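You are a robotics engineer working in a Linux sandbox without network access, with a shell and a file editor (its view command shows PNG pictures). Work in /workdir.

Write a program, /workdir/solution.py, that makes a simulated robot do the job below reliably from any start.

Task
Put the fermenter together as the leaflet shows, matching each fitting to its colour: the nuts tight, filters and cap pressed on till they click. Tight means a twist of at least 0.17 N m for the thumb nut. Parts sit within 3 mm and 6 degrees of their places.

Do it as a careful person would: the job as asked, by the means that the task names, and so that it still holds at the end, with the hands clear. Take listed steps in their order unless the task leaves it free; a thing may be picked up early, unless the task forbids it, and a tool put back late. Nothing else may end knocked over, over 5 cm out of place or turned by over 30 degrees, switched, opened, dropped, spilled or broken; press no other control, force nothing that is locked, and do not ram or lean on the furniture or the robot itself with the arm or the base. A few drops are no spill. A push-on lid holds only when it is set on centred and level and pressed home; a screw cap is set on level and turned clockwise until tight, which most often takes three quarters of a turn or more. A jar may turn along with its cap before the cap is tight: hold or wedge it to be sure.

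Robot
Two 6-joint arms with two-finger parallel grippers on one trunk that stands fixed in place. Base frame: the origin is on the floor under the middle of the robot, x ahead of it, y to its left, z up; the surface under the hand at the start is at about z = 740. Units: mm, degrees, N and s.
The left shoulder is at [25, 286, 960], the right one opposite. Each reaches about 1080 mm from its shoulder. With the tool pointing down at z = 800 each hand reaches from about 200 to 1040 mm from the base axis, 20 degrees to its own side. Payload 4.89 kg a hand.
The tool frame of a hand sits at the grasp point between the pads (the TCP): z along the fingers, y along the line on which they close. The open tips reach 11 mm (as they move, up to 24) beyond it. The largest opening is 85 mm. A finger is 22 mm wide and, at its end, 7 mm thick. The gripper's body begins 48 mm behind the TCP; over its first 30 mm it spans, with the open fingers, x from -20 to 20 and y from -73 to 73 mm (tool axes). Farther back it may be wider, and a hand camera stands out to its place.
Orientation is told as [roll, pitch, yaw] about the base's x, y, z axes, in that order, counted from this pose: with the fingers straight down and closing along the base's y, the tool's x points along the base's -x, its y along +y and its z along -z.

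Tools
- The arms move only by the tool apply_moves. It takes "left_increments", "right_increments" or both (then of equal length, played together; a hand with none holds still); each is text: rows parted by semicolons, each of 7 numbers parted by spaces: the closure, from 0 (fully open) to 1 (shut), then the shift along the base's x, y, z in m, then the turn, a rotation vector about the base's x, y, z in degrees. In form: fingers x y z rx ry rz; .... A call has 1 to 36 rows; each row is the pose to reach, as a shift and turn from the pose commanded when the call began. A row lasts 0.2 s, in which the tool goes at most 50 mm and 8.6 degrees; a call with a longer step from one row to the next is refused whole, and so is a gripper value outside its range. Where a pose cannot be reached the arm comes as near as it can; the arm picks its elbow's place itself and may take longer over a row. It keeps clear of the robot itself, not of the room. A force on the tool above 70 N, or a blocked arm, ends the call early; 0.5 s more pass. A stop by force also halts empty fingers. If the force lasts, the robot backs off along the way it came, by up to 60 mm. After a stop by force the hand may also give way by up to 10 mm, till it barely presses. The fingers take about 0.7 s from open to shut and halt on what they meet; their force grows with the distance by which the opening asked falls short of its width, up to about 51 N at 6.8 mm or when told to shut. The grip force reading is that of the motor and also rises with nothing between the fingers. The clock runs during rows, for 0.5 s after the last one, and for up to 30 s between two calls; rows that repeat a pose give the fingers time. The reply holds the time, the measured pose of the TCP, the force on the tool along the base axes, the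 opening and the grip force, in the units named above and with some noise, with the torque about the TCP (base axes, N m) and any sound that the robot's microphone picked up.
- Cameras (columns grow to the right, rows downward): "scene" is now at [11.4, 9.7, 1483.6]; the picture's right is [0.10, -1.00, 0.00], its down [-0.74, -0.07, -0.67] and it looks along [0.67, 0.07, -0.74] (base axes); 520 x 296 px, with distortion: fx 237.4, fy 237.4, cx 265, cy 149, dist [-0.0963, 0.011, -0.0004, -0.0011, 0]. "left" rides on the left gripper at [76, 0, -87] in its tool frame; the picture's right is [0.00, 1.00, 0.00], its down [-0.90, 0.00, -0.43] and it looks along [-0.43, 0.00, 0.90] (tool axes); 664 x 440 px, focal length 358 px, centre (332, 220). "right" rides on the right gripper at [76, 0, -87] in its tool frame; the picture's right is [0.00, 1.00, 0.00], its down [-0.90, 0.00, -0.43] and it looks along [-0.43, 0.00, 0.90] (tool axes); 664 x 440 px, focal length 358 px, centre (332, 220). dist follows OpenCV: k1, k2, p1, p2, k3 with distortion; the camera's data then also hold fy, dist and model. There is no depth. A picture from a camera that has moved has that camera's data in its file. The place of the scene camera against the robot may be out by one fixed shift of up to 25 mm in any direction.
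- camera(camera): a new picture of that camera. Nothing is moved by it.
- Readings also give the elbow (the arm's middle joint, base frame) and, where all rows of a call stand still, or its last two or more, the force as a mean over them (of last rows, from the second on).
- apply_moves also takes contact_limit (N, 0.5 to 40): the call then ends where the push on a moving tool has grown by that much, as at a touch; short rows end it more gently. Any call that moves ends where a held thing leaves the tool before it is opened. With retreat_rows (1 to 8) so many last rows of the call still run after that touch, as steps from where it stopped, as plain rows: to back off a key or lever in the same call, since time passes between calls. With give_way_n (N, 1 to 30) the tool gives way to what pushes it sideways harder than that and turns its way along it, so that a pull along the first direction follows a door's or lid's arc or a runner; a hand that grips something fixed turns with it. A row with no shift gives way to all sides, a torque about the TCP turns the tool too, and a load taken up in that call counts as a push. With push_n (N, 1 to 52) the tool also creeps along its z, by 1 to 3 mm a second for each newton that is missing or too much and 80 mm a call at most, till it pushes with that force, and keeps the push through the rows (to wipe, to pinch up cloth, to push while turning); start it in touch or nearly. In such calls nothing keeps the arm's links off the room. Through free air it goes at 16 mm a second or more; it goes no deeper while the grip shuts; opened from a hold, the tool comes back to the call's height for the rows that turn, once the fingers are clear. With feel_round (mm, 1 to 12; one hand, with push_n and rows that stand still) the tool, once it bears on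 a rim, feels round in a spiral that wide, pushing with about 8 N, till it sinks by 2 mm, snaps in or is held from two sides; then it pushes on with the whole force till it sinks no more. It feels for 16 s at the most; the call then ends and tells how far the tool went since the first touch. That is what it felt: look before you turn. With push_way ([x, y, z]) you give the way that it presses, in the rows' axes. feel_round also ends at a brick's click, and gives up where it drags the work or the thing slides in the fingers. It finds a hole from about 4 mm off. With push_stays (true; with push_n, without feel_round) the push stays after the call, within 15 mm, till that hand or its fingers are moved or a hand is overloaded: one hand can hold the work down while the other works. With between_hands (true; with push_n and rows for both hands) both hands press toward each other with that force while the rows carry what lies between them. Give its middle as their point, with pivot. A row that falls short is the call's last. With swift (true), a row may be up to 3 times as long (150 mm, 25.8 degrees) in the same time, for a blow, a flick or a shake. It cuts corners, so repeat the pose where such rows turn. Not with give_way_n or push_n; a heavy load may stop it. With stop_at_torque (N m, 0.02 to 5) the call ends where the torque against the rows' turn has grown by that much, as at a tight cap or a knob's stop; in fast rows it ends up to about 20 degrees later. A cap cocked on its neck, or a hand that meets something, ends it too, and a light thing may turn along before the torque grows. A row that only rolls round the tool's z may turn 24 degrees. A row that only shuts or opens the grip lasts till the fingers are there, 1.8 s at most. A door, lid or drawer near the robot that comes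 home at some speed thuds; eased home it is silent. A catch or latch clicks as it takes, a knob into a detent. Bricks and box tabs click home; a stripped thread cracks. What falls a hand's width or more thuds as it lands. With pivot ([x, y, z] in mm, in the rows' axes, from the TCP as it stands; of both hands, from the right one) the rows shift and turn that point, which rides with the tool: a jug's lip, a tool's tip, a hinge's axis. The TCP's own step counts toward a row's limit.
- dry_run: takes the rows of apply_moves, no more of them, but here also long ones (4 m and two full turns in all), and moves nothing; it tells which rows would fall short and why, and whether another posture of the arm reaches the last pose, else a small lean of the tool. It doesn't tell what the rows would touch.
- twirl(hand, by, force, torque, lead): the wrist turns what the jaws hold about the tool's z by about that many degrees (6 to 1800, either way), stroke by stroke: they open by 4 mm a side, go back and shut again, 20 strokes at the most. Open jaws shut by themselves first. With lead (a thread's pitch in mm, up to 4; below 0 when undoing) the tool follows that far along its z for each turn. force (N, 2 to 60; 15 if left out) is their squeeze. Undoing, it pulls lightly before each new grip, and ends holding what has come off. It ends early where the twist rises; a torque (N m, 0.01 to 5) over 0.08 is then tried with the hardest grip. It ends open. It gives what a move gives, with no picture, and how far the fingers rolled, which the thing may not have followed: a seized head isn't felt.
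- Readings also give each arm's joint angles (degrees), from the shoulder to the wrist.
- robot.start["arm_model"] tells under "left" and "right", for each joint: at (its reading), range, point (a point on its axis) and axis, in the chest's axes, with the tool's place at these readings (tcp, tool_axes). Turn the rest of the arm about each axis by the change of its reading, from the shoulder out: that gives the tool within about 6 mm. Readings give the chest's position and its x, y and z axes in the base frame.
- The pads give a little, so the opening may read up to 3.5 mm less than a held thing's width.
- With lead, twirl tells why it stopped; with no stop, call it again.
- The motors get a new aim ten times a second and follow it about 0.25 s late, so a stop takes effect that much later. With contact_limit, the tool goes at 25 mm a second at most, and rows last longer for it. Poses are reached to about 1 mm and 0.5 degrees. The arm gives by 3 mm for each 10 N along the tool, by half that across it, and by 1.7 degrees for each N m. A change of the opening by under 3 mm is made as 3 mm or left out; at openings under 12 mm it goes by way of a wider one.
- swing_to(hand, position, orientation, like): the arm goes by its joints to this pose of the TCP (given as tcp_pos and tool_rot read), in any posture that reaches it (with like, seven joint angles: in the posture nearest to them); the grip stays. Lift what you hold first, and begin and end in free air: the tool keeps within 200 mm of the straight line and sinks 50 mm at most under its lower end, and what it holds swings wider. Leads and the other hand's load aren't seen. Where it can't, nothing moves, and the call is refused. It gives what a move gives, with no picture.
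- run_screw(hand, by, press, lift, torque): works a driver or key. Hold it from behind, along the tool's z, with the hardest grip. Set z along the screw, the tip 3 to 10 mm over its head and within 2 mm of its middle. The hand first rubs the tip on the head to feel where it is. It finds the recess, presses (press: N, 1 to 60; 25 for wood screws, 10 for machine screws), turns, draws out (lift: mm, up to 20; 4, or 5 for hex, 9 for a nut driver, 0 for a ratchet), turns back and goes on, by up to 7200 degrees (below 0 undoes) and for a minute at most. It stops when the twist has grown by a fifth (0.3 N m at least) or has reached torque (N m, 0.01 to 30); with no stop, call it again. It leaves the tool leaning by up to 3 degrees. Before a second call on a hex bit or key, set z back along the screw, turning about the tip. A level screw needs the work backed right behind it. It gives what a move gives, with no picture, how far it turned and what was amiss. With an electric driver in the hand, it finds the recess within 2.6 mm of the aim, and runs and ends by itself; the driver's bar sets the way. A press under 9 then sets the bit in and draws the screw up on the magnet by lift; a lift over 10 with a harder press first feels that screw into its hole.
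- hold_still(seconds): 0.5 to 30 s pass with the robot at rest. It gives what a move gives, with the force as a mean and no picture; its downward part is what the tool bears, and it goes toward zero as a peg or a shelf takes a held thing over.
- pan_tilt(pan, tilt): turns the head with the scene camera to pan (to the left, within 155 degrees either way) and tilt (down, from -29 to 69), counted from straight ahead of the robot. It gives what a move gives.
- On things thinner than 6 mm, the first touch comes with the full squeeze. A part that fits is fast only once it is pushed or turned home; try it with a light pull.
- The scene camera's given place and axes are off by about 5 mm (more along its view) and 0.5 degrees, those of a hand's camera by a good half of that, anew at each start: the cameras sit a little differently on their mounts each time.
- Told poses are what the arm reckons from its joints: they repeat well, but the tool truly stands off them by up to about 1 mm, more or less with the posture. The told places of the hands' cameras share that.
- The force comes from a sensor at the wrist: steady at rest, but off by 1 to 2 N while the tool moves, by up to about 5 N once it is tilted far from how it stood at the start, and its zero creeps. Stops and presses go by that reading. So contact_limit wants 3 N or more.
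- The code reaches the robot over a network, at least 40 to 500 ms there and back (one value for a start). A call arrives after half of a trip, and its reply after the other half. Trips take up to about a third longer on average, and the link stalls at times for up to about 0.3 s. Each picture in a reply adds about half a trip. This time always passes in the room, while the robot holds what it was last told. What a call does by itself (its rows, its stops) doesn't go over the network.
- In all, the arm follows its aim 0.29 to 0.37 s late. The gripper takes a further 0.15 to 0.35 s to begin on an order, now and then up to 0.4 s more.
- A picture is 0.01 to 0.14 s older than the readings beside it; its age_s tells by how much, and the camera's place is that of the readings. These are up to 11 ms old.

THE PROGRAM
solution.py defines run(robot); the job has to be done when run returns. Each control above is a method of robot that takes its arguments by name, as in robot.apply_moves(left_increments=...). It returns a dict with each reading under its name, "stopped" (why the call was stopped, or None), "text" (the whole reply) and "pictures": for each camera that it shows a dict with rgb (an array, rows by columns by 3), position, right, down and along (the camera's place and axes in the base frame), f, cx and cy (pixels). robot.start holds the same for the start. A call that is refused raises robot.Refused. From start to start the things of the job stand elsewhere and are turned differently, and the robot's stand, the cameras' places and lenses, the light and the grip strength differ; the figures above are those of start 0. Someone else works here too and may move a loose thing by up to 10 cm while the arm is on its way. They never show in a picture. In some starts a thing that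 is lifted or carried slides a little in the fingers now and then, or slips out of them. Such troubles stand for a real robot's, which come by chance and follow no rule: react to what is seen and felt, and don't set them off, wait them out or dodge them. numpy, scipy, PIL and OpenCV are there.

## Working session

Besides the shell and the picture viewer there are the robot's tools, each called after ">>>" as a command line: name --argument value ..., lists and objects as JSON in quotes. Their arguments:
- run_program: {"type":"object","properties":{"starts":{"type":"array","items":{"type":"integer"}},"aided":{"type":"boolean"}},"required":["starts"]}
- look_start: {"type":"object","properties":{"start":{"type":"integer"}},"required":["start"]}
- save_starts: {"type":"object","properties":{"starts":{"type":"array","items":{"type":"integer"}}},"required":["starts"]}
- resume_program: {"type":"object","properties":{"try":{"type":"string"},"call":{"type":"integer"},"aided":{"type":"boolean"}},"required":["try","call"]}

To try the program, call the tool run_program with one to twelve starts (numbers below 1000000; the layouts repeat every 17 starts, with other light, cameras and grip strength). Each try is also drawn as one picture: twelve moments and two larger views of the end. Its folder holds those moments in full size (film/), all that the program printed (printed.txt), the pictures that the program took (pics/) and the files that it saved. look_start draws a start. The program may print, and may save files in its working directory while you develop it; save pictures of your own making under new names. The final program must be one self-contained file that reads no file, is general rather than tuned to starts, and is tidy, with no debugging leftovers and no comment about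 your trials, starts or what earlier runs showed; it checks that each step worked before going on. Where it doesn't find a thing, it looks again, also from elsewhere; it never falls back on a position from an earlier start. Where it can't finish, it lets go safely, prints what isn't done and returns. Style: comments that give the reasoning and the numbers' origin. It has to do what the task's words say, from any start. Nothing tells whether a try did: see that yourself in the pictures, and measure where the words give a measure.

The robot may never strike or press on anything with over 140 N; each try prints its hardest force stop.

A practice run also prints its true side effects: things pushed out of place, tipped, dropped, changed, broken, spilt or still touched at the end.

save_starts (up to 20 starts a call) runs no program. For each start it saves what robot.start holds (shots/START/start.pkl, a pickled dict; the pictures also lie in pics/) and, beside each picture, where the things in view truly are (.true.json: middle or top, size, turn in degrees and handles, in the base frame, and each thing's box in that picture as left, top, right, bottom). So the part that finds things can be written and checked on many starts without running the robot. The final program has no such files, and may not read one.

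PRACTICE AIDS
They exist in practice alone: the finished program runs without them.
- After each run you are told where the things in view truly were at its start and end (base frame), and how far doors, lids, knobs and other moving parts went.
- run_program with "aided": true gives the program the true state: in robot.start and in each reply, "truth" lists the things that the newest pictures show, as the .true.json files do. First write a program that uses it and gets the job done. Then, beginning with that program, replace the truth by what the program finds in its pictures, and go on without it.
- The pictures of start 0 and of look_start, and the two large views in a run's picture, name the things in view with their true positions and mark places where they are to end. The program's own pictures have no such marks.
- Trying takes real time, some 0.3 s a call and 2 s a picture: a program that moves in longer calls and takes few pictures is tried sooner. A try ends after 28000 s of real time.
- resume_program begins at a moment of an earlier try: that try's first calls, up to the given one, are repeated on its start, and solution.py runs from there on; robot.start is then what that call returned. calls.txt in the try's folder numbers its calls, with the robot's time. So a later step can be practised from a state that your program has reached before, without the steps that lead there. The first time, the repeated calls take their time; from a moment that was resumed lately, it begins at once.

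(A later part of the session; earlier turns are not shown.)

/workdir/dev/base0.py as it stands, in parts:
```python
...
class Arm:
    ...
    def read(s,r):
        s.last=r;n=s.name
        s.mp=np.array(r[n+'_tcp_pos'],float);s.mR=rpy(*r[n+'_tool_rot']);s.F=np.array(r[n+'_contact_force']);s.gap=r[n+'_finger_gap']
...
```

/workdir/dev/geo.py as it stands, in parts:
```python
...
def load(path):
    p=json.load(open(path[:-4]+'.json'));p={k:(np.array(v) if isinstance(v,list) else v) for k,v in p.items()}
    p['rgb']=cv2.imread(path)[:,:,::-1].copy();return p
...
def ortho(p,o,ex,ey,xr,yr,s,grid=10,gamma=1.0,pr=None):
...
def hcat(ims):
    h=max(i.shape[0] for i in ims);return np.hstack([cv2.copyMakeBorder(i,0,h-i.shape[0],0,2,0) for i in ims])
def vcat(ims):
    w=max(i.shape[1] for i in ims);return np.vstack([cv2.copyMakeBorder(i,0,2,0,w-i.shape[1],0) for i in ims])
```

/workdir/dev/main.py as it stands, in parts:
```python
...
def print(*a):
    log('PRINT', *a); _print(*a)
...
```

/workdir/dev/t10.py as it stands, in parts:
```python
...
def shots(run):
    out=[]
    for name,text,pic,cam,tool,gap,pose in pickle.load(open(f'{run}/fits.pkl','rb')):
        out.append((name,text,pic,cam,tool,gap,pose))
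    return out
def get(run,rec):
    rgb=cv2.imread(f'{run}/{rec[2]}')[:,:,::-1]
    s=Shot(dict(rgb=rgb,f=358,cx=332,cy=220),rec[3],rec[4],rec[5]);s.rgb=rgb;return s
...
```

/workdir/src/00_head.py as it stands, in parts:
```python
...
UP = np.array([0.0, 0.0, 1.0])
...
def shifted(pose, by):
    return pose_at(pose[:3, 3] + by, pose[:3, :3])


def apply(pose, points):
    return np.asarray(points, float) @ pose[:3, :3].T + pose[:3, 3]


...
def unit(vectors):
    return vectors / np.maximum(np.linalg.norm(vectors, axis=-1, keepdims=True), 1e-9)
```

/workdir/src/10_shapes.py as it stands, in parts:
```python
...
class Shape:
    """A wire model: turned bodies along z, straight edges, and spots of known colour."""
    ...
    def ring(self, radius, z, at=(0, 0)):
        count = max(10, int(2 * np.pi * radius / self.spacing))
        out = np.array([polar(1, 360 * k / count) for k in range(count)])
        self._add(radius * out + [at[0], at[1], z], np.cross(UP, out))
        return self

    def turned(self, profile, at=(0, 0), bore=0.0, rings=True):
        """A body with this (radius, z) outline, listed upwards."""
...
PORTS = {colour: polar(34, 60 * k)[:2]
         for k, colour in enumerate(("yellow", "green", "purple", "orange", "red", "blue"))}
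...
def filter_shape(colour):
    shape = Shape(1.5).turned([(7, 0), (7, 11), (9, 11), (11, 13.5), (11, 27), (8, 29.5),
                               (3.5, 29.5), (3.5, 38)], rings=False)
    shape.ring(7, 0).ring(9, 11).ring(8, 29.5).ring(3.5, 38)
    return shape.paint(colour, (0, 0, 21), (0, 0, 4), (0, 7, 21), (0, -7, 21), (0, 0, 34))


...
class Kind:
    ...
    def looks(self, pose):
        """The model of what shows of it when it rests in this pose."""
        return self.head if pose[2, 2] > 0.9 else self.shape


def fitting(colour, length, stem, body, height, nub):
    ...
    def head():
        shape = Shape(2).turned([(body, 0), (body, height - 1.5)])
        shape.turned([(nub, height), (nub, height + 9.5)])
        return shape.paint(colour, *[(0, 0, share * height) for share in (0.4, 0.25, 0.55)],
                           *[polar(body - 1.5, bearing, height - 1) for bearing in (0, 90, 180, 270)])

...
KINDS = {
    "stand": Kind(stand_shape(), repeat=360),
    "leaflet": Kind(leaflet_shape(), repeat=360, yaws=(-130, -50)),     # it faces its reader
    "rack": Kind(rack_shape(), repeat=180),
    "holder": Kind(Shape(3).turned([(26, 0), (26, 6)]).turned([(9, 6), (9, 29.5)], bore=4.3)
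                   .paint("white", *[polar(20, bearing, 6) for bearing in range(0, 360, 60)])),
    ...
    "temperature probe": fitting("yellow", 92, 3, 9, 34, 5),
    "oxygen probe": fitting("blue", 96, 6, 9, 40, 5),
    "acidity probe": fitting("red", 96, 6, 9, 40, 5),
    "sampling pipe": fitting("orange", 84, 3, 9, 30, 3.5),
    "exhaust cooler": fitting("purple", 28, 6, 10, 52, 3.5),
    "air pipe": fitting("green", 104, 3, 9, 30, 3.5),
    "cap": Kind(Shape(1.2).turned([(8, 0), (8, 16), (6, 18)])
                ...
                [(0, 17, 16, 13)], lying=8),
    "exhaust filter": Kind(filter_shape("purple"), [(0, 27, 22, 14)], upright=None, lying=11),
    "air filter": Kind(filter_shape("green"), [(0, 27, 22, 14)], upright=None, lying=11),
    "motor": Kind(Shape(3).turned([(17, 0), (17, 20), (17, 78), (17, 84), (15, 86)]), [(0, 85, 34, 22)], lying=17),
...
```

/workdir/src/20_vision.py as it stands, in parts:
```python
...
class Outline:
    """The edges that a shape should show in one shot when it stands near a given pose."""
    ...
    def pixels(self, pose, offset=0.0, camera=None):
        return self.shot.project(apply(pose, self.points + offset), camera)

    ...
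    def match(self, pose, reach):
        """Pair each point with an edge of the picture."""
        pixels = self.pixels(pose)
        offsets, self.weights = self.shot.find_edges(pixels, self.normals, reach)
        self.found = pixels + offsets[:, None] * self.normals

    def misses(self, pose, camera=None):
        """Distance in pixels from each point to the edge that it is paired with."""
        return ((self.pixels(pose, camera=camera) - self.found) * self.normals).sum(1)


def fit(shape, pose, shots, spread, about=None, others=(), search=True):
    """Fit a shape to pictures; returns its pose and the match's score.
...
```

```bash
cd /workdir && cat dev/meas.py dev/geo.py dev/tile.py; ls runs/010_start5/p09*.png runs/010_start5/p1*.png; grep -n "snap" runs/010_start*/raw.txt | cut -c1-60; sed -n '/^#91[0-9] /,+1p' runs/010_start5/raw.txt | cut -c1-330
```

```text
from boot import *
def side(i,s,c,r,zr,sc,g=5):
    p=pic(i,s);d=np.array([*c,0])-p['position'];d[2]=0;d/=np.linalg.norm(d)
    return ortho(p,[*c,740],[d[1],-d[0],0],[0,0,1],(-r,r),zr,sc,grid=g,gamma=.8)
def top(i,s,c,z,xr,yr,sc,yaw=0,g=5):
    a=np.radians(yaw)
    return ortho(pic(i,s),[*c,740+z],[np.cos(a),np.sin(a),0],[-np.sin(a),np.cos(a),0],xr,yr,sc,grid=g,gamma=.8)
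if __name__=='__main__':
  r1=hcat([top(20,'left',(867,43),17.6,(-60,60),(-25,25),7,72),top(87,'right',(627,-238),11,(-25,25),(-15,15),11,-78),side(102,'right',(539,-180.5),18,(-6,25),11)])
  r2=hcat([side(82,'right',(608.1,-424.3),14,(-6,25),11),side(130,'right',(772.5,-123.5),16,(80,180),5.5),side(130,'right',(783.3,-165.6),16,(80,180),5.5),side(134,'right',(794,-207.9),16,(80,180),5.5),side(134,'right',(806.2,-250.1),16,(80,180),5.5),side(139,'right',(817.5,-293),16,(80,180),5.5),side(139,'right',(828.5,-335),16,(80,180),5.5),side(107,'right',(596.1,-125.7),24,(-8,92),5.5)])
  r3=hcat([side(40,'left',(822.2,465.3),55,(-10,100),4.5),side(30,'left',(822,243),62,(-10,110),4.2),top(35,'left',(822.2,465.3),85,(-55,55),(-55,55),4.5)])
  cv2.imwrite('../v/a.png',vcat([r1,r2,r3]))
  r1=hcat([top(5,'left',(724,82),14,(-95,95),(-90,90),4,-94,10),top(50,'left',(629.7,487.6),6,(-78,78),(-75,70),5,-153,10)])
  r2=hcat([side(10,'left',(724,82),90,(-5,150),3.5,10),top(66,'left',(627,306),10,(-65,65),(-65,65),4,0,5),side(55,'left',(629.7,487.6),45,(-10,45),6)])
  cv2.imwrite('../v/b.png',vcat([r1,r2]))
import numpy as np, cv2, json, pickle
def ray(p,u,v):
    K=np.array([[p['f'],0,p['cx']],[0,p.get('fy',p['f']),p['cy']],[0,0,1.]])
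    d=np.array(p.get('dist',np.zeros(5)),float)
    x,y=cv2.undistortPoints(np.array([[[u,v]]],float),K,d)[0,0]
    r=x*np.array(p['right'])+y*np.array(p['down'])+np.array(p['along'])
    return r/np.linalg.norm(r)
def onz(p,u,v,z):
    r=ray(p,u,v);c=np.array(p['position']);return c+r*(z-c[2])/r[2]
def load(path):
    p=json.load(open(path[:-4]+'.json'));p={k:(np.array(v) if isinstance(v,list) else v) for k,v in p.items()}
    p['rgb']=cv2.imread(path)[:,:,::-1].copy();return p
def proj(p,X):
    d=X-p['position'];z=d@p['along']
    return np.stack([p['cx']+p['f']*(d@p['right'])/z,p['cy']+p['f']*(d@p['down'])/z],-1)
def ortho(p,o,ex,ey,xr,yr,s,grid=10,gamma=1.0,pr=None):
    xs=np.arange(xr[0],xr[1],1/s);ys=np.arange(yr[1],yr[0],-1/s)
    X=np.array(o,float)+xs[None,:,None]*np.array(ex)+ys[:,None,None]*np.array(ey)
    uv=(pr(X) if pr else proj(p,X)-0.5).astype(np.float32)
    im=cv2.remap(p['rgb'][:,:,::-1].copy(),uv[...,0],uv[...,1],cv2.INTER_CUBIC)
    im=(255*(im/255.)**gamma).astype(np.uint8)
    ov=im.copy()
    for x in range(int(np.ceil(xr[0]/grid)*grid),int(xr[1]),grid):
        u=int(round((x-xr[0])*s));cv2.line(ov,(u,0),(u,im.shape[0]),(255,255,0),1)
    for y in range(int(np.ceil(yr[0]/grid)*grid),int(yr[1]),grid):
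        v=int(round((yr[1]-y)*s));cv2.line(ov,(0,v),(im.shape[1],v),(255,255,0),1)
    im=cv2.addWeighted(im,.78,ov,.22,0)
    for x in range(int(np.ceil(xr[0]/grid)*grid),int(xr[1]),grid): cv2.putText(im,str(x),(int((x-xr[0])*s)-6,im.shape[0]-3),0,.36,(0,255,255),1)
    for y in range(int(np.ceil(yr[0]/grid)*grid),int(yr[1]),grid): cv2.putText(im,str(y),(0,int((yr[1]-y)*s)+4),0,.36,(0,255,255),1)
    return im
def hcat(ims):
    h=max(i.shape[0] for i in ims);return np.hstack([cv2.copyMakeBorder(i,0,h-i.shape[0],0,2,0) for i in ims])
def vcat(ims):
    w=max(i.shape[1] for i in ims);return np.vstack([cv2.copyMakeBorder(i,0,2,0,w-i.shape[1],0) for i in ims])
import sys,cv2,numpy as np,glob,os
# tile.py out cols scale flip files...
out,cols,sc,flip=sys.argv[1],int(sys.argv[2]),float(sys.argv[3]),int(sys.argv[4])
ims=[]
if os.path.exists(out): os.remove(out)
for f in sys.argv[5:]:
    crop=None
    if '@' in f: f,crop=f.split('@');crop=[int(x) for x in crop.split(',')]
    im=cv2.imread(f)
    if crop: im=im[crop[1]:crop[3],crop[0]:crop[2]]
    if flip: im=im[::-1,::-1].copy()
    im=cv2.resize(im,None,fx=sc,fy=sc,interpolation=cv2.INTER_CUBIC if sc>1 else cv2.INTER_AREA)
    if f.endswith("png"): cv2.putText(im,os.path.basename(f)[:-4],(3,14),0,.5,(0,255,255),1)
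    ims.append(im)
h=max(i.shape[0] for i in ims);w=max(i.shape[1] for i in ims)
ims=[cv2.copyMakeBorder(i,0,h-i.shape[0],0,w-i.shape[1],0) for i in ims]
while len(ims)%cols: ims.append(ims[0]*0)
cv2.imwrite(out,np.vstack([np.hstack(ims[i:i+cols]) for i in range(0,len(ims),cols)]))
runs/010_start5/p0900.png
runs/010_start5/p0910.png
runs/010_start5/p0924.png
runs/010_start5/p0927.png
runs/010_start5/p0930.png
runs/010_start5/p0941.png
runs/010_start5/p0955.png
runs/010_start5/p0958.png
runs/010_start5/p0961.png
runs/010_start5/p0971.png
runs/010_start5/p0985.png
runs/010_start5/p0988.png
runs/010_start5/p0991.png
runs/010_start5/p0999.png
runs/010_start5/p1009.png
runs/010_start1/raw.txt:2598:time_s: 1428.0 | tcp_pos: [732.
runs/010_start1/raw.txt:2676:time_s: 1475.3 | tcp_pos: [760.
runs/010_start1/raw.txt:2796:time_s: 1551.2 | tcp_pos: [740.
runs/010_start12/raw.txt:2979:time_s: 1509.0 | tcp_pos: [617
runs/010_start12/raw.txt:3063:time_s: 1551.3 | tcp_pos: [659
runs/010_start12/raw.txt:3150:time_s: 1594.9 | tcp_pos: [640
runs/010_start5/raw.txt:2748:time_s: 1471.4 | tcp_pos: [610.
runs/010_start5/raw.txt:2844:time_s: 1527.0 | tcp_pos: [647.
runs/010_start5/raw.txt:2937:time_s: 1581.5 | tcp_pos: [638.
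#910 camera {'camera': 'right'}
taken STOP=None ['taken']
#911 apply_moves {'right_increments': '3 rows .. 1.00000 0.00051 -0.00146 -0.03847 0.22412 0.76092 0.00076'}
time_s: 1465.2 | tcp_pos: [610.9, 170.6, 948.8] | tool_rot: [0.5, 1.1, -5.2] | contact_force: [-0.4, -0.1, 0.5] | ft_torque: [0.03, -0.06, -0.02] | finger_gap: 15.8 | gripper_force: 49.2 | joint angles: [37.1, 46.9, 0.0, 51.7, 98.0, 88.9, 42.3] STOP=None []
#912 apply_moves {'right_increments': '1 rows ..1.00000 -0.00034 0.00107 0.00047 0.00000 0.00000 0.00000'}
time_s: 1466.2 | tcp_pos: [609.3, 172.2, 950.2] | tool_rot: [0.5, 1.1, -5.2] | contact_force: [-0.8, -0.6, 0.8] | ft_torque: [0.1, -0.12, -0.03] | finger_gap: 15.8 | gripper_force: 50.1 | joint angles: [37.3, 46.9, 0.0, 51.5, 97.9, 88.9, 42.5] STOP=None []
#913 apply_moves {'right_increments': '1 rows ..1.00000 0.00094 -0.00021 -0.00065 0.00000 0.00000 0.00000'}
time_s: 1467.2 | tcp_pos: [610.6, 171.5, 948.9] | tool_rot: [0.5, 1.2, -5.2] | contact_force: [-0.7, -0.6, 0.7] | ft_torque: [0.1, -0.11, -0.02] | finger_gap: 15.8 | gripper_force: 49.9 | joint angles: [37.2, 47.0, 0.0, 51.5, 98.0, 88.9, 42.4] STOP=None []
#914 apply_moves {'right_increments': '1 rows ..1.00000 -0.00010 0.00035 0.00039 0.00000 0.00000 0.00000'}
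time_s: 1468.2 | tcp_pos: [610.5, 171.6, 949.0] | tool_rot: [0.5, 1.1, -5.2] | contact_force: [-1.0, -0.5, 0.8] | ft_torque: [0.1, -0.15, -0.02] | finger_gap: 15.8 | gripper_force: 49.9 | joint angles: [37.2, 47.0, 0.0, 51.5, 98.0, 88.9, 42.4] STOP=None []
#915 apply_moves {'right_increments': '7 rows .. 1.00000 0.00000 0.00000 -0.03120 0.00000 0.00000 0.00000', 'contact_limit': 7}
time_s: 1469.6 | tcp_pos: [610.4, 172.2, 943.9] | tool_rot: [0.4, 1.2, -5.2] | contact_force: [-0.7, -0.9, 0.2] | ft_torque: [0.13, -0.1, -0.01] | finger_gap: 15.8 | gripper_force: 49.8 | joint angles: [37.2, 47.2, 0.0, 51.9, 98.5, 88.9, 42.4] | stopped in row 4 (right hand): the force on the tool changed by as much as was asked
#916 apply_moves {'right_increments': '12 rows .. 1.00000 0.00000 0.00000 -0.02400 0.00000 0.00000 0.00000', 'contact_limit': 12}
time_s: 1471.4 | tcp_pos: [610.6, 172.2, 942.8] | tool_rot: [0.4, 1.2, -5.2] | contact_force: [-1.0, -0.3, -0.4] | ft_torque: [0.07, -0.14, -0.03] | finger_gap: 15.8 | gripper_force: 49.5 | joint angles: [37.2, 47.3, 0.0, 51.9, 98.6, 88.9, 42.4] | heard: snap | stopped in row 5 (right hand): the force on the tool changed by as m
#917 apply_moves {'right_increments': '12 rows .. 1.00000 0.00000 0.00000 -0.02400 0.00000 0.00000 0.00000', 'contact_limit': 20}
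time_s: 1474.2 | tcp_pos: [610.4, 172.4, 936.1] | tool_rot: [0.5, 0.9, -5.2] | contact_force: [-1.4, -0.4, 0.6] | ft_torque: [0.07, -0.14, -0.01] | finger_gap: 15.8 | gripper_force: 49.5 | joint angles: [37.3, 47.3, 0.0, 52.9, 99.9, 89.0, 42.5] | stopped in row 11 (right hand): the force on the tool changed by as much as was ask
#918 apply_moves {'right_increments': '12 rows .. 1.00000 0.00000 0.00000 -0.02400 0.00000 0.00000 0.00000', 'contact_limit': 30}
time_s: 1477.0 | tcp_pos: [610.4, 172.5, 933.6] | tool_rot: [0.6, 0.7, -5.3] | contact_force: [-0.7, -0.7, 0.2] | ft_torque: [0.12, -0.09, -0.02] | finger_gap: 15.5 | gripper_force: 50.6 | joint angles: [37.3, 47.2, 0.0, 53.5, 100.6, 89.1, 42.6] | stopped in row 11 (right hand): the force on the tool changed by as much as was as
#919 apply_moves {'right_increments': '12 rows .. 1.00000 0.00000 0.00000 -0.02400 0.00000 0.00000 0.00000', 'contact_limit': 40}
time_s: 1480.1 | tcp_pos: [610.9, 172.4, 929.7] | tool_rot: [0.6, 0.8, -4.9] | contact_force: [-5.3, -4.9, 36.6] | ft_torque: [-0.12, 0.08, -0.03] | finger_gap: 15.2 | gripper_force: 49.5 | joint angles: [37.2, 47.6, 0.0, 53.4, 100.8, 89.0, 42.1] STOP=None []
```

```bash
cd /workdir && sed -i 's/f=358/f=357.5/' dev/t10.py && cat > dev/t11.py <<'E'
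from t10 import *
from geo import ortho
def P(s): return dict(rgb=s.rgb,position=s.camera[:3,3],right=s.camera[:3,0],down=s.camera[:3,1],along=s.camera[:3,2],f=s.focal,cx=332,cy=220)
def side(s,c,r,zr,sc,g=5):
    p=P(s);d=np.array(c)-p['position'];d[2]=0;d/=np.linalg.norm(d)
    return ortho(p,c,[d[1],-d[0],0],[0,0,1],(-r,r),zr,sc,grid=g,gamma=.8)
if __name__=='__main__':
  rows=[]
  for st in (1,12,5):
    run=f'../runs/010_start{st}';R=shots(run);ims=[]
    plate=[r for r in R if r[1].startswith('head plate')][-2][6]
    for r in R:
        if 'held_air_filter' in r[0] or 'held_exhaust_filter' in r[0]:
            s=get(run,r);print(st,r[0],s.camera[:3,3]-plate[:3,3])
            im=cv2.resize(s.rgb[:,:,::-1],None,fx=.9,fy=.9);ims.append(im)
    rows.append(hcat(ims))
  cv2.imwrite('../v/a.png',vcat(rows))
E
cd dev && python3 t11.py
```

```text
1 o0888_094_held_exhaust_filter [ 46.13 -39.19 256.77]
1 o0927_101_held_air_filter [ -7.43 -63.67 241.86]
12 o1015_097_held_exhaust_filter [ 77.81  37.09 259.26]
12 o1043_102_held_air_filter [ -27.66 -130.24  105.  ]
5 o0941_092_held_exhaust_filter [ 57.1  -23.87 262.04]
5 o0971_097_held_air_filter [  -4.5  -137.96  139.61]
```

View /workdir/v/a.png

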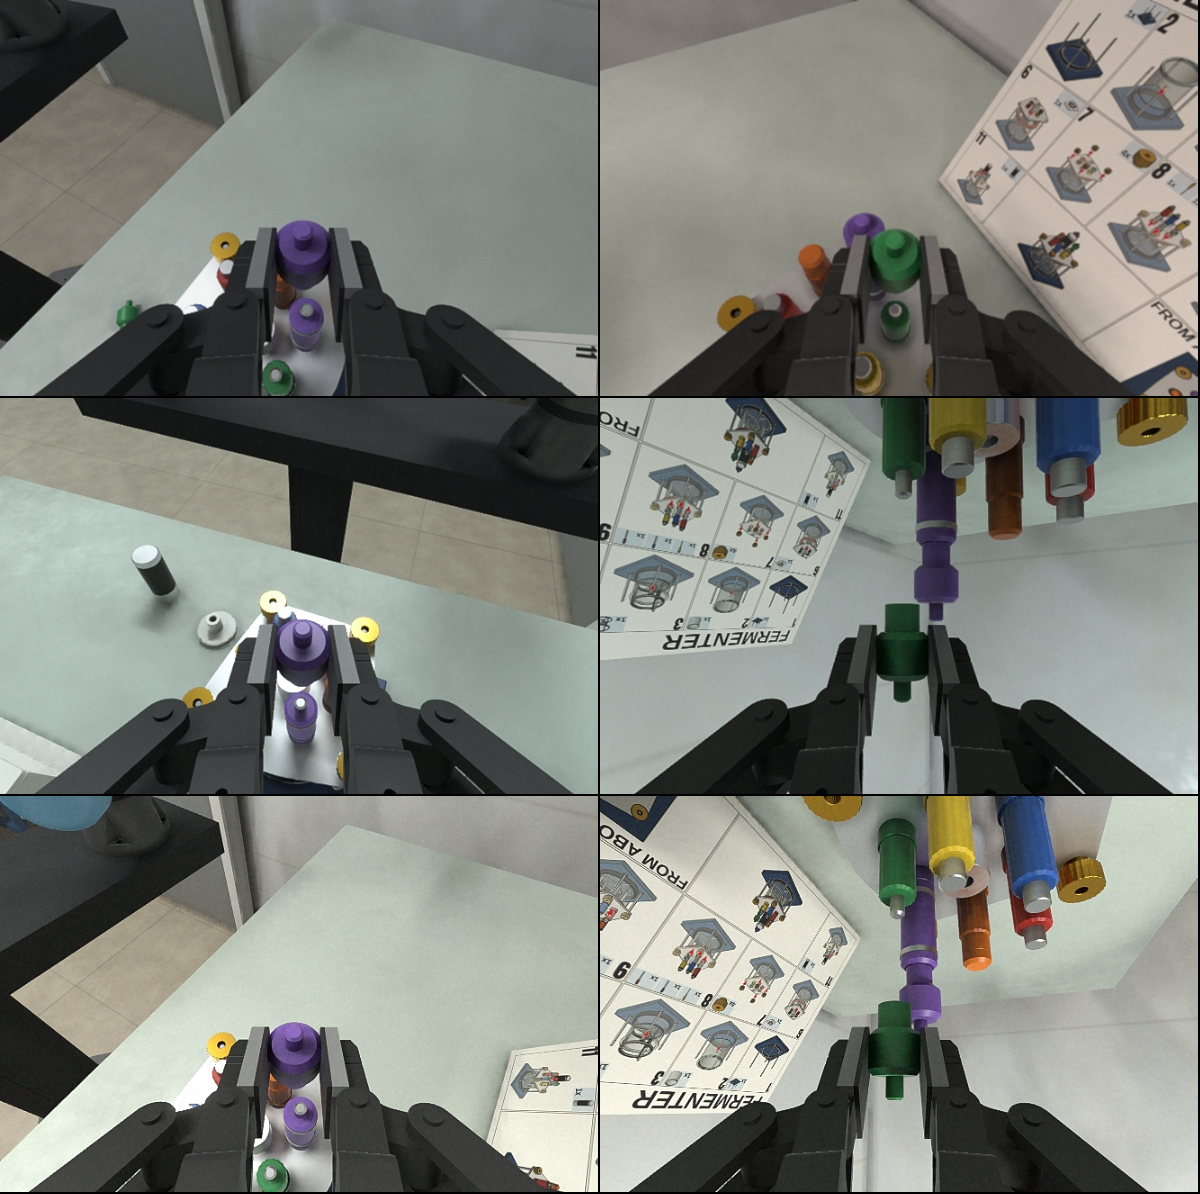

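```bash
cd /workdir/dev && cat > t12.py <<'E'
from t11 import *
rows=[]
for st in (12,5):
    run=f'../runs/010_start{st}';R=shots(run)
    plate=[r for r in R if r[1].startswith('head plate')][-2][6]
    r=[r for r in R if 'held_air_filter' in r[0]][0];s=get(run,r)
    ims=[side(s,apply(plate,(*PORTS[c],0)),13,(10,110) if c=='purple' else (10,75),7) for c in PORTS]
    ims.append(side(s,r[6][:3,3],14,(-8,44),8))
    rows.append(hcat(ims))
cv2.imwrite('../v/a.png',vcat(rows))
E
python3 t12.py
```

```text
(no output)
```

View /workdir/v/a.png

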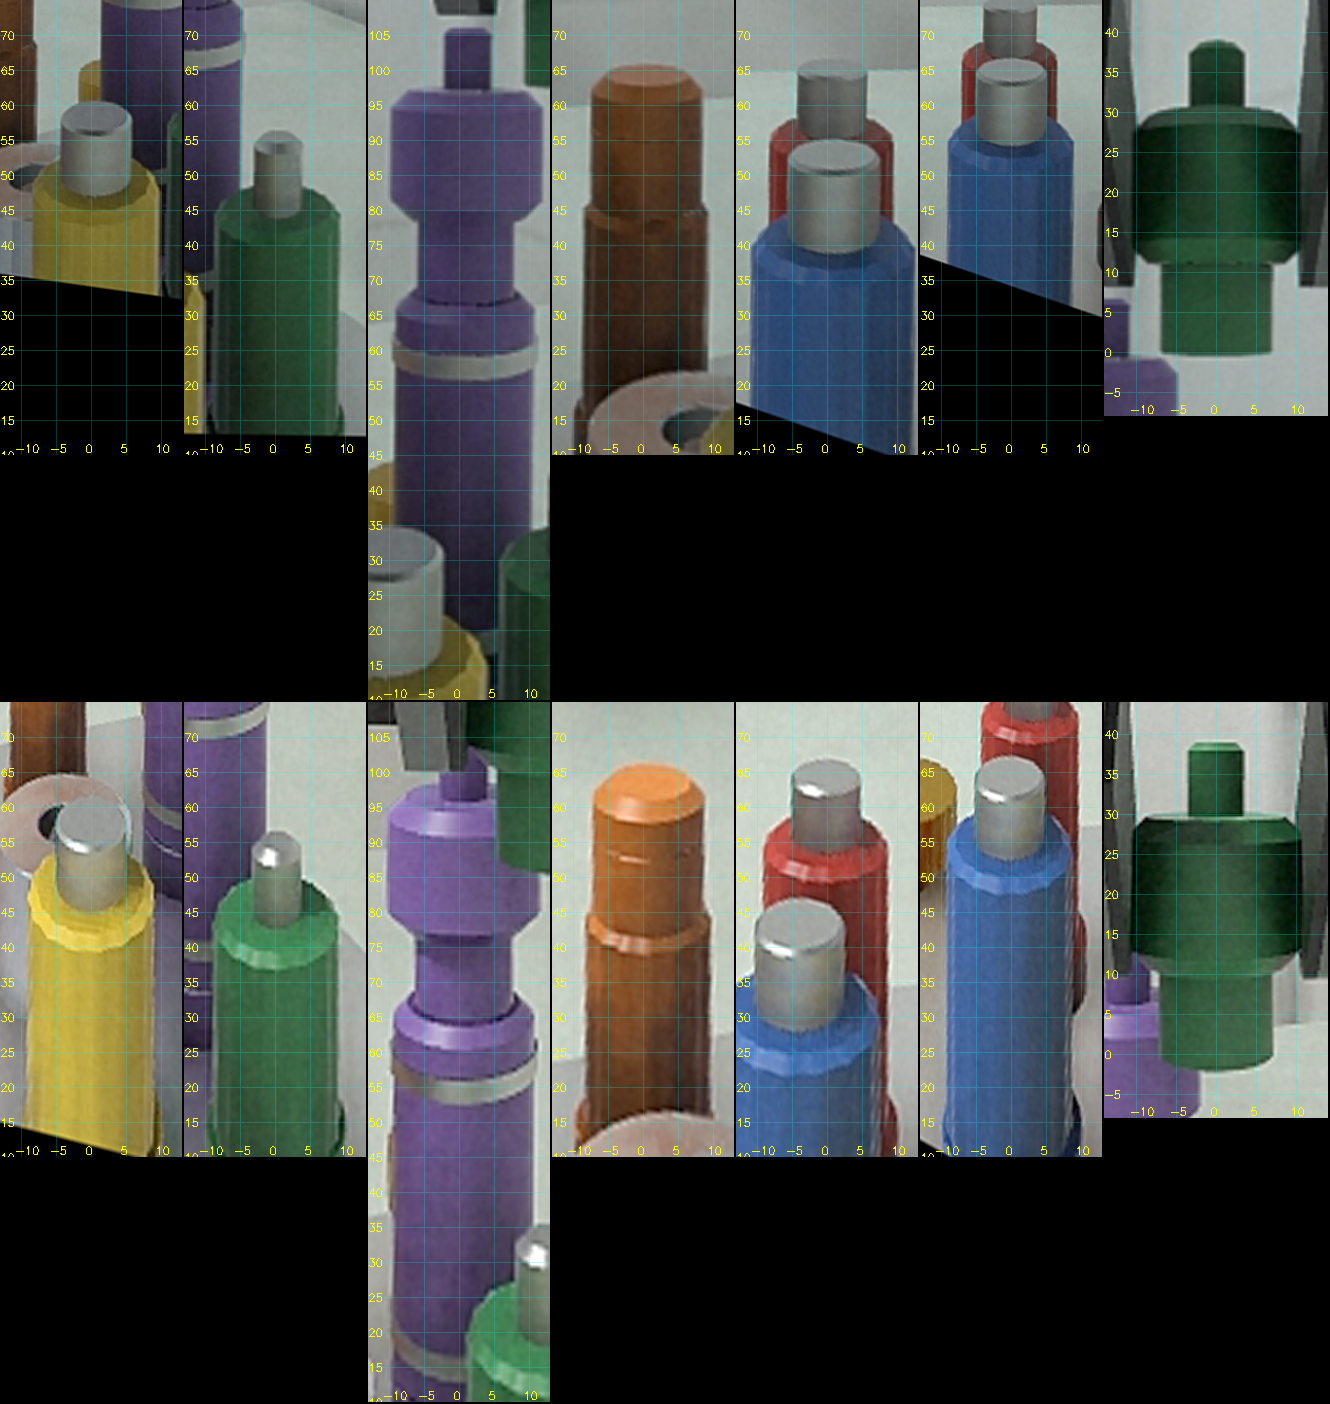

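```bash
cd /workdir && python3 - <<'E'
import re
p='src/10_shapes.py';s=open(p).read()
s=s.replace('''        shape = Shape(2).turned([(body, 0), (body, height - 1.5)])
        shape.turned([(nub, height), (nub, height + 9.5)])
''','''        shape = Shape(2).turned([(body, 0), (body, height - 2)])
        shape.turned([(nub, height), (nub, height + 12 - 0.8 * nub)])
''')
s=s.replace('''(8, 29.5),
                               (3.5, 29.5), (3.5, 38)], rings=False)
    shape.ring(7, 0).ring(9, 11).ring(8, 29.5).ring(3.5, 38)''','''(9, 29.5),
                               (3.5, 29.5), (3.5, 38)])''')
open(p,'w').write(s)
E
cd dev && cat > t13.py <<'E'
from t10 import *
TABLE={}
for st in (1,12,5): TABLE[st]=pickle.load(open(f'../runs/010_start{st}/state00.pkl','rb'))['table']
def regress(names,pick=lambda r:True):
    data=[];groups={}
    for st in (1,12,5):
        run=f'../runs/010_start{st}'
        for r in shots(run):
            n=r[1][:-5].replace('held ','');held=r[1].startswith('held')
            if n not in names or float(r[1][-4:])<.45: continue
            k=KINDS[n];pose=r[6].copy();s=get(run,r);shape=k.shape if held else k.looks(pose)
            rest=k.rests['upright' if pose[2,2]>.9 else 'lying'] if ('upright' in k.rests or pose[2,2]<.9) else None
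            if not held:
                if rest is None or abs(pose[2,3]-TABLE[st]-rest[2,3])>4: continue
                pose[2,3]=TABLE[st]+rest[2,3]
            pose,sc=fit(shape,pose,[s],(1,1,1 if held else 0,0,0,0),search=False)
            v=Outline(shape,pose,s);v.match(pose,2.0);m=v.misses(pose)
            rad=np.hypot(*v.points[:,:2].T);ring=np.array([np.abs(shape.points-q).sum(1).min()<1e-6 for q in v.points])
            keys=[(round(a,1),round(q[2],1)) if b else (round(a,0),'side') for a,b,q in zip(rad,ring,v.points)]
            out=unit(v.points*(1,1,0))
            jr=((v.pixels(pose,.01*out)-v.pixels(pose))*v.normals).sum(1)/.01;jz=((v.pixels(pose,.01*UP)-v.pixels(pose))*v.normals).sum(1)/.01
            jp=np.array([(v.misses(shifted(pose,.01*e))-m)/.01 for e in np.eye(3)[:3 if held else 2]]).T
            data.append((keys,m,v.weights,jr,jz,jp))
            for q in keys: groups[q]=groups.get(q,0)+1
    G=sorted([g for g in groups if groups[g]>25],key=str);n=2*len(G)+sum(d[5].shape[1] for d in data);J=[];M=[];W=[];o=2*len(G);K=[]
    for keys,m,w,jr,jz,jp in data:
        j=np.zeros((len(m),n));j[:,o:o+jp.shape[1]]=jp;o+=jp.shape[1]
        for i,q in enumerate(keys):
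            if q in G: j[i,2*G.index(q)]=jr[i];j[i,2*G.index(q)+1]=jz[i]
        J.append(j);M.append(m);W.append(w);K+=keys
    J=np.vstack(J);M=np.concatenate(M);W=np.concatenate(W);x=np.zeros(n)
    for _ in range(10):
        t=W/(1+((M+J@x)/.6)**2);x=-np.linalg.solve(J.T*t@J+np.eye(n)*3,J.T@(t*M))
    print(names,len(data))
    for i,g in enumerate(G):
        sel=np.array([q==g for q in K]);print('   ',tuple(str(a) for a in g),groups[g],x[2*i:2*i+2],'inl %.2f'%np.mean((abs(M+J@x)[sel]<.6)&(W[sel]>0)))
if __name__=='__main__':
  for n in (['nut'],['cap'],['motor'],['air filter','exhaust filter'],['oxygen probe','acidity probe'],['air pipe','sampling pipe'],['exhaust cooler'],['vessel'],['gasket']): regress(n)
E
python3 t13.py
```

```text
['nut'] 47
    ('12.0', 'side') 540 [-0.28  0.  ] inl 0.64
    ('12.0', '18.0') 2133 [-0.26 -0.28] inl 0.70
    ('12.0', '6.0') 1133 [-0.27 -0.25] inl 0.74
    ('3.3', '18.0') 577 [ 0.   -0.42] inl 0.79
['cap'] 11
    ('6.0', '18.0') 341 [0.1  0.22] inl 0.61
    ('8.0', 'side') 208 [-0.07 -0.  ] inl 0.75
    ('8.0', '0.0') 226 [-0.11 -0.22] inl 0.88
    ('8.0', '16.0') 421 [-0.01 -0.27] inl 0.88
['motor'] 11
    ('15.0', '86.0') 310 [-0.01  0.08] inl 0.77
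    ('17.0', 'side') 568 [-0.17 -0.  ] inl 0.58
    ('17.0', '0.0') 181 [ 0.03 -0.25] inl 0.62
    ('17.0', '20.0') 181 [-0.22 -0.08] inl 0.79
    ('17.0', '78.0') 165 [-0.07  0.02] inl 0.78
    ('17.0', '84.0') 335 [ 0.01 -0.02] inl 0.74
['air filter', 'exhaust filter'] 24
    ('10.0', 'side') 88 [-0.47  0.16] inl 0.65
    ('11.0', 'side') 355 [-0.23 -0.06] inl 0.74
    ('11.0', '13.5') 565 [-0.07  0.27] inl 0.71
    ('11.0', '27.0') 813 [-0.14 -0.02] inl 0.69
    ('3.0', 'side') 42 [-0.03 -0.  ] inl 0.86
    ('3.5', '29.5') 178 [-0.08  0.11] inl 0.67
    ('3.5', '38.0') 311 [-0.03 -0.09] inl 0.59
    ('4.0', 'side') 238 [-0.01  0.  ] inl 0.75
    ('7.0', 'side') 152 [-0.05  0.  ] inl 0.81
    ('7.0', '0.0') 330 [0.05 0.29] inl 0.80
    ('7.0', '11.0') 71 [0.33 0.17] inl 0.62
    ('9.0', '11.0') 251 [-0.51  0.26] inl 0.59
    ('9.0', '29.5') 750 [-0.57  0.06] inl 0.65
['oxygen probe', 'acidity probe'] 20
    ('5.0', 'side') 152 [0.05 0.  ] inl 0.74
    ('5.0', '40.0') 169 [ 0.09 -0.03] inl 0.84
    ('5.0', '48.0') 285 [ 0.09 -0.08] inl 0.81
    ('6.0', 'side') 480 [ 0.08 -0.  ] inl 0.85
    ('9.0', 'side') 572 [-0.15  0.  ] inl 0.81
    ('9.0', '0.0') 284 [-0.16 -0.19] inl 0.90
    ('9.0', '38.0') 391 [-0.16  0.02] inl 0.84
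['air pipe', 'sampling pipe'] 19
    ('3.0', 'side') 376 [-0.1  -0.03] inl 0.93
    ('3.5', '30.0') 102 [ 0.08 -0.06] inl 0.77
    ('3.5', '39.2') 180 [ 0.02 -0.62] inl 0.91
    ('4.0', 'side') 171 [ 0.05 -0.04] inl 0.71
    ('6.0', 'side') 52 [-0.02 -0.07] inl 0.73
    ('9.0', 'side') 392 [-0.26 -0.  ] inl 0.78
    ('9.0', '0.0') 279 [-0.2  -0.25] inl 0.87
    ('9.0', '28.0') 409 [-0.12  0.31] inl 0.84
['exhaust cooler'] 9
    ('10.0', 'side') 376 [0.03 0.  ] inl 0.58
    ('10.0', '0.0') 144 [-0.03  0.21] inl 0.75
    ('10.0', '50.0') 238 [-0.06 -0.05] inl 0.78
    ('3.5', '52.0') 54 [-0.01  0.09] inl 0.65
    ('3.5', '61.2') 90 [ 0.01 -0.3 ] inl 0.74
    ('4.0', 'side') 75 [-0.02 -0.  ] inl 0.68
['vessel'] 9
    ('50.0', '100.0') 385 [-0.01 -0.4 ] inl 0.58
    ('50.0', '4.0') 544 [ 0.09 -0.07] inl 0.28
    ('53.0', 'side') 342 [-0.06 -0.  ] inl 0.57
    ('57.0', '100.0') 440 [-0.01 -0.04] inl 0.51
['gasket'] 9
    ('48.0', '10.0') 384 [0.31 0.31] inl 0.27
    ('61.0', 'side') 31 [0.01 0.  ] inl 0.90
    ('61.0', '0.0') 209 [-0.04  0.28] inl 0.87
    ('61.0', '10.0') 487 [-0.03 -0.31] inl 0.87
```

```bash
cd /workdir && cat runs/0*/raw.txt | tr '|' '\n' | sed 's/^ //' | grep -v "^time_s\|^tcp_pos\|^tool_rot\|^contact_force\|^ft_torque\|^finger_gap\|^gripper_force\|^joint angles\|^#\|^taken\|^mean force\|^$" | sed 's/ STOP=.*//; s/-\?[0-9][0-9.]*/N/g' | sort | uniq -c | sort -rn | cut -c1-260 | head -20; cat runs/0*/raw.txt | grep -o "STOP=.*" | sed 's/-\?[0-9][0-9.]*/N/g' | sort | uniq -c | cut -c1-200; grep -h -i "short\|reach" runs/00[345]*/printed.txt runs/00[345]*/*.txt 2>/dev/null | sed 's/-\?[0-9][0-9.]*/N/g' | sort | uniq -c | sort -rn | cut -c1-300 | head -8; sed -n '/^#1\(69\|70\|71\|72\) /,+1p' runs/010_start1/raw.txt | cut -c1-600; sed -n '/^#25[1-3] /,+1p'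 runs/010_start1/raw.txt | cut -c1-500
```

```text
     56 stopped in row N (left hand): the force on the tool changed by as much as was asked; the commanded pose now lies on the row's line, as far along as the tool got
     45 stopped in row N (right hand): the force on the tool changed by as much as was asked; the commanded pose now lies on the row's line, as far along as the tool got
     41 left joints allow a turn about the tool's z of: [N, N]
     16 right joints allow a turn about the tool's z of: [N, N]
      8 heard: snap 
      6 fingers rolled: N 
      4 the left tool went since the first touch: [N, N, N] 
      4 strokes: N
      4 stopped in row N (left hand): it sank and bears again, or is held from two sides; the commanded pose is now the measured one
      3 the right tool went since the first touch: [N, N, N] 
      3 stopped in row N (right hand): it sank and bears again, or is held from two sides; the commanded pose is now the measured one
      2 strokes: N 
      2 stopped: the twist at the wrist rose to the torque asked for
      1 the left tool went since the first touch: [N, N, N]
      1 left joints allow a turn about the tool's z of: [N, N] 
      1 heard: snap
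     26 STOP=None ["left joints allow a turn about the tool's z of"]
      9 STOP=None ["right joints allow a turn about the tool's z of"]
      4 STOP=None ['fingers rolled', 'strokes']
      1 STOP=None ['heard']
     15 STOP=None ['left_mean force', 'right_mean force', "left joints allow a turn about the tool's z of"]
      7 STOP=None ['left_mean force', 'right_mean force', "right joints allow a turn about the tool's z of"]
    467 STOP=None ['taken']
      1 STOP=None ['the left tool went since the first touch']
   2869 STOP=None []
      4 STOP=stopped in row N (left hand): it sank and bears again, or is held from two sides; the commanded pose is now the measured one ['the left tool went since the first touch', 'stopped in row N
      1 STOP=stopped in row N (left hand): the force on the tool changed by as much as was asked; the commanded pose now lies on the row's line, as far along as the tool got ["left joints allow a turn
      4 STOP=stopped in row N (left hand): the force on the tool changed by as much as was asked; the commanded pose now lies on the row's line, as far along as the tool got ['heard', 'stopped in row 
     51 STOP=stopped in row N (left hand): the force on the tool changed by as much as was asked; the commanded pose now lies on the row's line, as far along as the tool got ['stopped in row N (left h
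      3 STOP=stopped in row N (right hand): it sank and bears again, or is held from two sides; the commanded pose is now the measured one ['the right tool went since the first touch', 'stopped in row
      4 STOP=stopped in row N (right hand): the force on the tool changed by as much as was asked; the commanded pose now lies on the row's line, as far along as the tool got ['heard', 'stopped in row
     41 STOP=stopped in row N (right hand): the force on the tool changed by as much as was asked; the commanded pose now lies on the row's line, as far along as the tool got ['stopped in row N (right
      2 STOP=the twist at the wrist rose to the torque asked for ['fingers rolled', 'strokes']
      1 {'stopped': None, 'text': 'left hand would fall short: row N (row N: joint N at its end (N is at the shoulder); short by N mm and N degrees; no clear posture reaches the last pose from here)', 'left hand would fall short': 'row N (row N: joint N at its end (N is at the shoulder); short by N 
#169 apply_moves {'left_increments': '8 rows .. 1.00000 0.00000 0.00000 -0.03550 0.00000 0.00000 0.00000', 'contact_limit': 7}
time_s: 313.9 | tcp_pos: [752.1, -18.1, 915.3] | tool_rot: [0.4, -0.5, -20.7] | contact_force: [0.3, -0.7, 0.0] | ft_torque: [0.02, -0.11, -0.02] | finger_gap: 23.0 | gripper_force: 41.6 | joint angles: [23.0, 49.4, 0.0, 52.5, 102.4, 90.5, 2.4] | stopped in row 5 (left hand): the force on the tool changed by as much as was asked; the commanded pose now lies on the row's line, as far along as the tool got STOP=stopped in row 5 (left hand): the force on the tool changed by as much as was asked; the commanded pose now lies on the row's line, as far along as the tool got ['stopped in row 5 (left h
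#170 apply_moves {'left_increments': '3 rows .. 1.00000 0.00000 0.00000 0.00000 0.00000 0.00000 0.00000', 'push_n': 6, 'feel_round': 3}
time_s: 319.0 | tcp_pos: [754.3, -18.8, 907.0] | tool_rot: [0.0, -0.7, -20.8] | contact_force: [-0.4, -0.3, 1.2] | mean force: [1.22, -2.36, 4.1] | ft_torque: [0.02, -0.06, -0.03] | finger_gap: 23.0 | gripper_force: 42.0 | joint angles: [22.9, 49.9, 0.0, 52.8, 103.3, 90.0, 2.2] | the left tool went since the first touch: [1.4, -0.7, -7.5] | stopped in row 3 (left hand): it sank and bears again, or is held from two sides; the commanded pose is now the measured one STOP=stopped in row 3 (left hand): it sank and bears again, or is held from two sides; the commanded pose is now the measured one ['
#171 apply_moves {'left_increments': '3 rows .. 0.58824 0.00000 0.00000 0.00000 0.00000 0.00000 0.00000'}
time_s: 320.8 | tcp_pos: [754.4, -18.8, 907.0] | tool_rot: [0.0, -0.7, -20.8] | contact_force: [-0.3, -0.4, 0.1] | mean force: [-0.16, -0.25, 0.37] | ft_torque: [0.05, -0.05, -0.02] | finger_gap: 35.1 | gripper_force: 0.0 | joint angles: [22.9, 49.9, 0.0, 52.8, 103.3, 90.0, 2.2] STOP=None []
#172 apply_moves {'left_increments': '12 rows .. 0.58824 0.00000 0.00000 0.00000 -0.58614 0.63774 126.76955'}
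time_s: 323.9 | tcp_pos: [754.3, -18.7, 906.5] | tool_rot: [0.0, -0.1, 106.1] | contact_force: [-0.1, 0.0, 0.4] | ft_torque: [-0.01, -0.02, 0.0] | finger_gap: 35.1 | gripper_force: 0.3 | joint angles: [22.9, 50.3, 0.0, 51.8, 102.2, 90.1, 129.0] STOP=None []
#251 apply_moves {'left_increments': '8 rows .. 1.00000 0.00000 0.00000 -0.03637 0.00000 0.00000 0.00000', 'contact_limit': 7}
time_s: 443.2 | tcp_pos: [674.1, 99.1, 913.3] | tool_rot: [0.2, -1.5, -20.6] | contact_force: [0.5, -0.9, 0.4] | ft_torque: [0.08, -0.1, -0.02] | finger_gap: 23.0 | gripper_force: 42.2 | joint angles: [16.5, 31.2, 0.0, 84.6, 117.4, 90.1, -4.1] | stopped in row 5 (left hand): the force on the tool changed by as much as was asked; the commanded pose now lies on the row's line, as far along as the tool got STOP=stopped in row 5 (left hand): the force on the tool changed by as much as was asked; the
#252 apply_moves {'left_increments': '3 rows .. 1.00000 0.00000 0.00000 0.00000 0.00000 0.00000 0.00000', 'push_n': 6, 'feel_round': 3}
time_s: 462.0 | tcp_pos: [674.9, 98.7, 906.2] | tool_rot: [-0.1, -1.2, -22.9] | contact_force: [-2.1, -8.2, 3.9] | mean force: [0.66, -0.41, 4.69] | ft_torque: [-0.03, 0.1, 0.0] | finger_gap: 23.0 | gripper_force: 41.9 | joint angles: [16.4, 31.9, 0.0, 84.6, 117.7, 89.8, -6.5] | the left tool went since the first touch: [0.1, 0.0, -0.6] STOP=None ['the left tool went since the first touch']
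#253 apply_moves {'left_increments': '3 rows .. 0.58824 0.00000 0.00000 0.00000 0.00000 0.00000 0.00000'}
time_s: 464.2 | tcp_pos: [674.9, 98.6, 906.2] | tool_rot: [0.0, -1.2, -22.9] | contact_force: [0.1, -0.3, -0.3] | mean force: [0.06, -0.5, -0.15] | ft_torque: [0.02, 0.02, -0.02] | finger_gap: 34.7 | gripper_force: 0.0 | joint angles: [16.4, 31.9, 0.0, 84.6, 117.7, 89.8, -6.5] STOP=None []
```

```bash
cd /workdir && grep -h -i "short\|reach\|commanded" runs/00[2-7]*/*.txt | sed 's/-\?[0-9][0-9.]*/N/g' | sort | uniq -c | sort -rn | cut -c1-420 | head -12; cat dev/t9.py
```

```text
      1 {'stopped': None, 'text': 'left hand would fall short: row N (row N: joint N at its end (N is at the shoulder); short by N mm and N degrees; no clear posture reaches the last pose from here)', 'left hand would fall short': 'row N (row N: joint N at its end (N is at the shoulder); short by N mm and N degrees; no clear posture reaches the last pose from here)', 'truth': [{'name': 'fermenter stand', 'centre': [N
      1 stopped in row N (left hand): the force on the tool changed by as much as was asked; the commanded pose now lies on the row's line, as far along as the tool got ['stopped', 'text', 'time_s', 'left_tcp_pos', 'left_tool_rot', 'left_contact_force', 'left_ft_torque', 'left_finger_gap', 'left_gripper_force', 'left_joint angles', 'left_elbow', 'right_tcp_pos', 'right_tool_rot', 'right_contact_force', 'right_ft_torq
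      1 right t N want [ N N   N] err [N  N N] [N N N] F [N N  N] gap N stopped in row N (right hand): the force on the tool passed its limit at N N (the readings are from after the stop); the commanded pose is now the measured one
      1 left t N want [N N N] err [N  N   N] [ N N  N ] F [ N  N  N] gap N stopped in row N (left hand): the force on the tool changed by as much as was asked; the commanded pose now lies on the row's line, as far along as the tool got
      1 left t N want [N N N] err [ N N  N] [N  N  N] F [ N N  N] gap N stopped in row N (left hand): the force on the tool changed by as much as was asked; the commanded pose now lies on the row's line, as far along as the tool got
from dv import *
from multiprocessing import Pool
NAMES={'fermenter stand':'stand','glass vessel':'vessel','baffle cage':'cage','stirrer motor':'motor','thumb nut':'nut'}
class R: pass
def one(s):
    st=pickle.load(open(f'../shots/{s}/start.pkl','rb'));r=R();r.start=st
    arms=[Arm(r,'left'),Arm(r,'right')];seen={}
    for f in sorted(glob.glob(f'../shots/{s}/**/*.true.json',recursive=True)):
        d=json.load(open(f));d=d if isinstance(d,list) else d.get('things',d)
        for t in d: seen[(t['name'],round(t['centre'][0]),round(t['centre'][1]))]=t
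    tz=[t for t in seen.values() if 'stand' in t['name']][0]['foot_top_z'][0];T=[]
    for t in seen.values():
        n=NAMES.get(t['name'],t['name']);T.append(Thing(n,pose_at((*t['centre'][:2],tz),turn(t['yaw']+{'cage':30,'stirrer':-90}.get(n,0)))@list(KINDS[n].rests.values())[0]))
    T.append(rack_under([t for t in T if t.kind.head is not t.kind.shape]))
    out=[];t0=time.time()
    for step in STEPS:
        c=[t for t in T if t.name==step.part and not t.mounted]
        if not c: continue
        th=c[0];goal=[t for t in T if t.name==step.base][0].pose@pose_at(step.seat,turn(step.yaw))
        p=best_plan(arms,th,goal,step.entry,[t for t in T if t is not th],tz)
        out.append(step.part[:4]+':'+('NONE' if not p else '%s%d/%.0f'%(p.arm.side[0],round(angle(p.grasp.pose[:3,2],-UP)),p.cost)))
        th.pose=goal;th.mounted=True
    return s,' '.join(out),round(time.time()-t0)
for r in Pool(2).imap(one,range(17)): print(*r)
```

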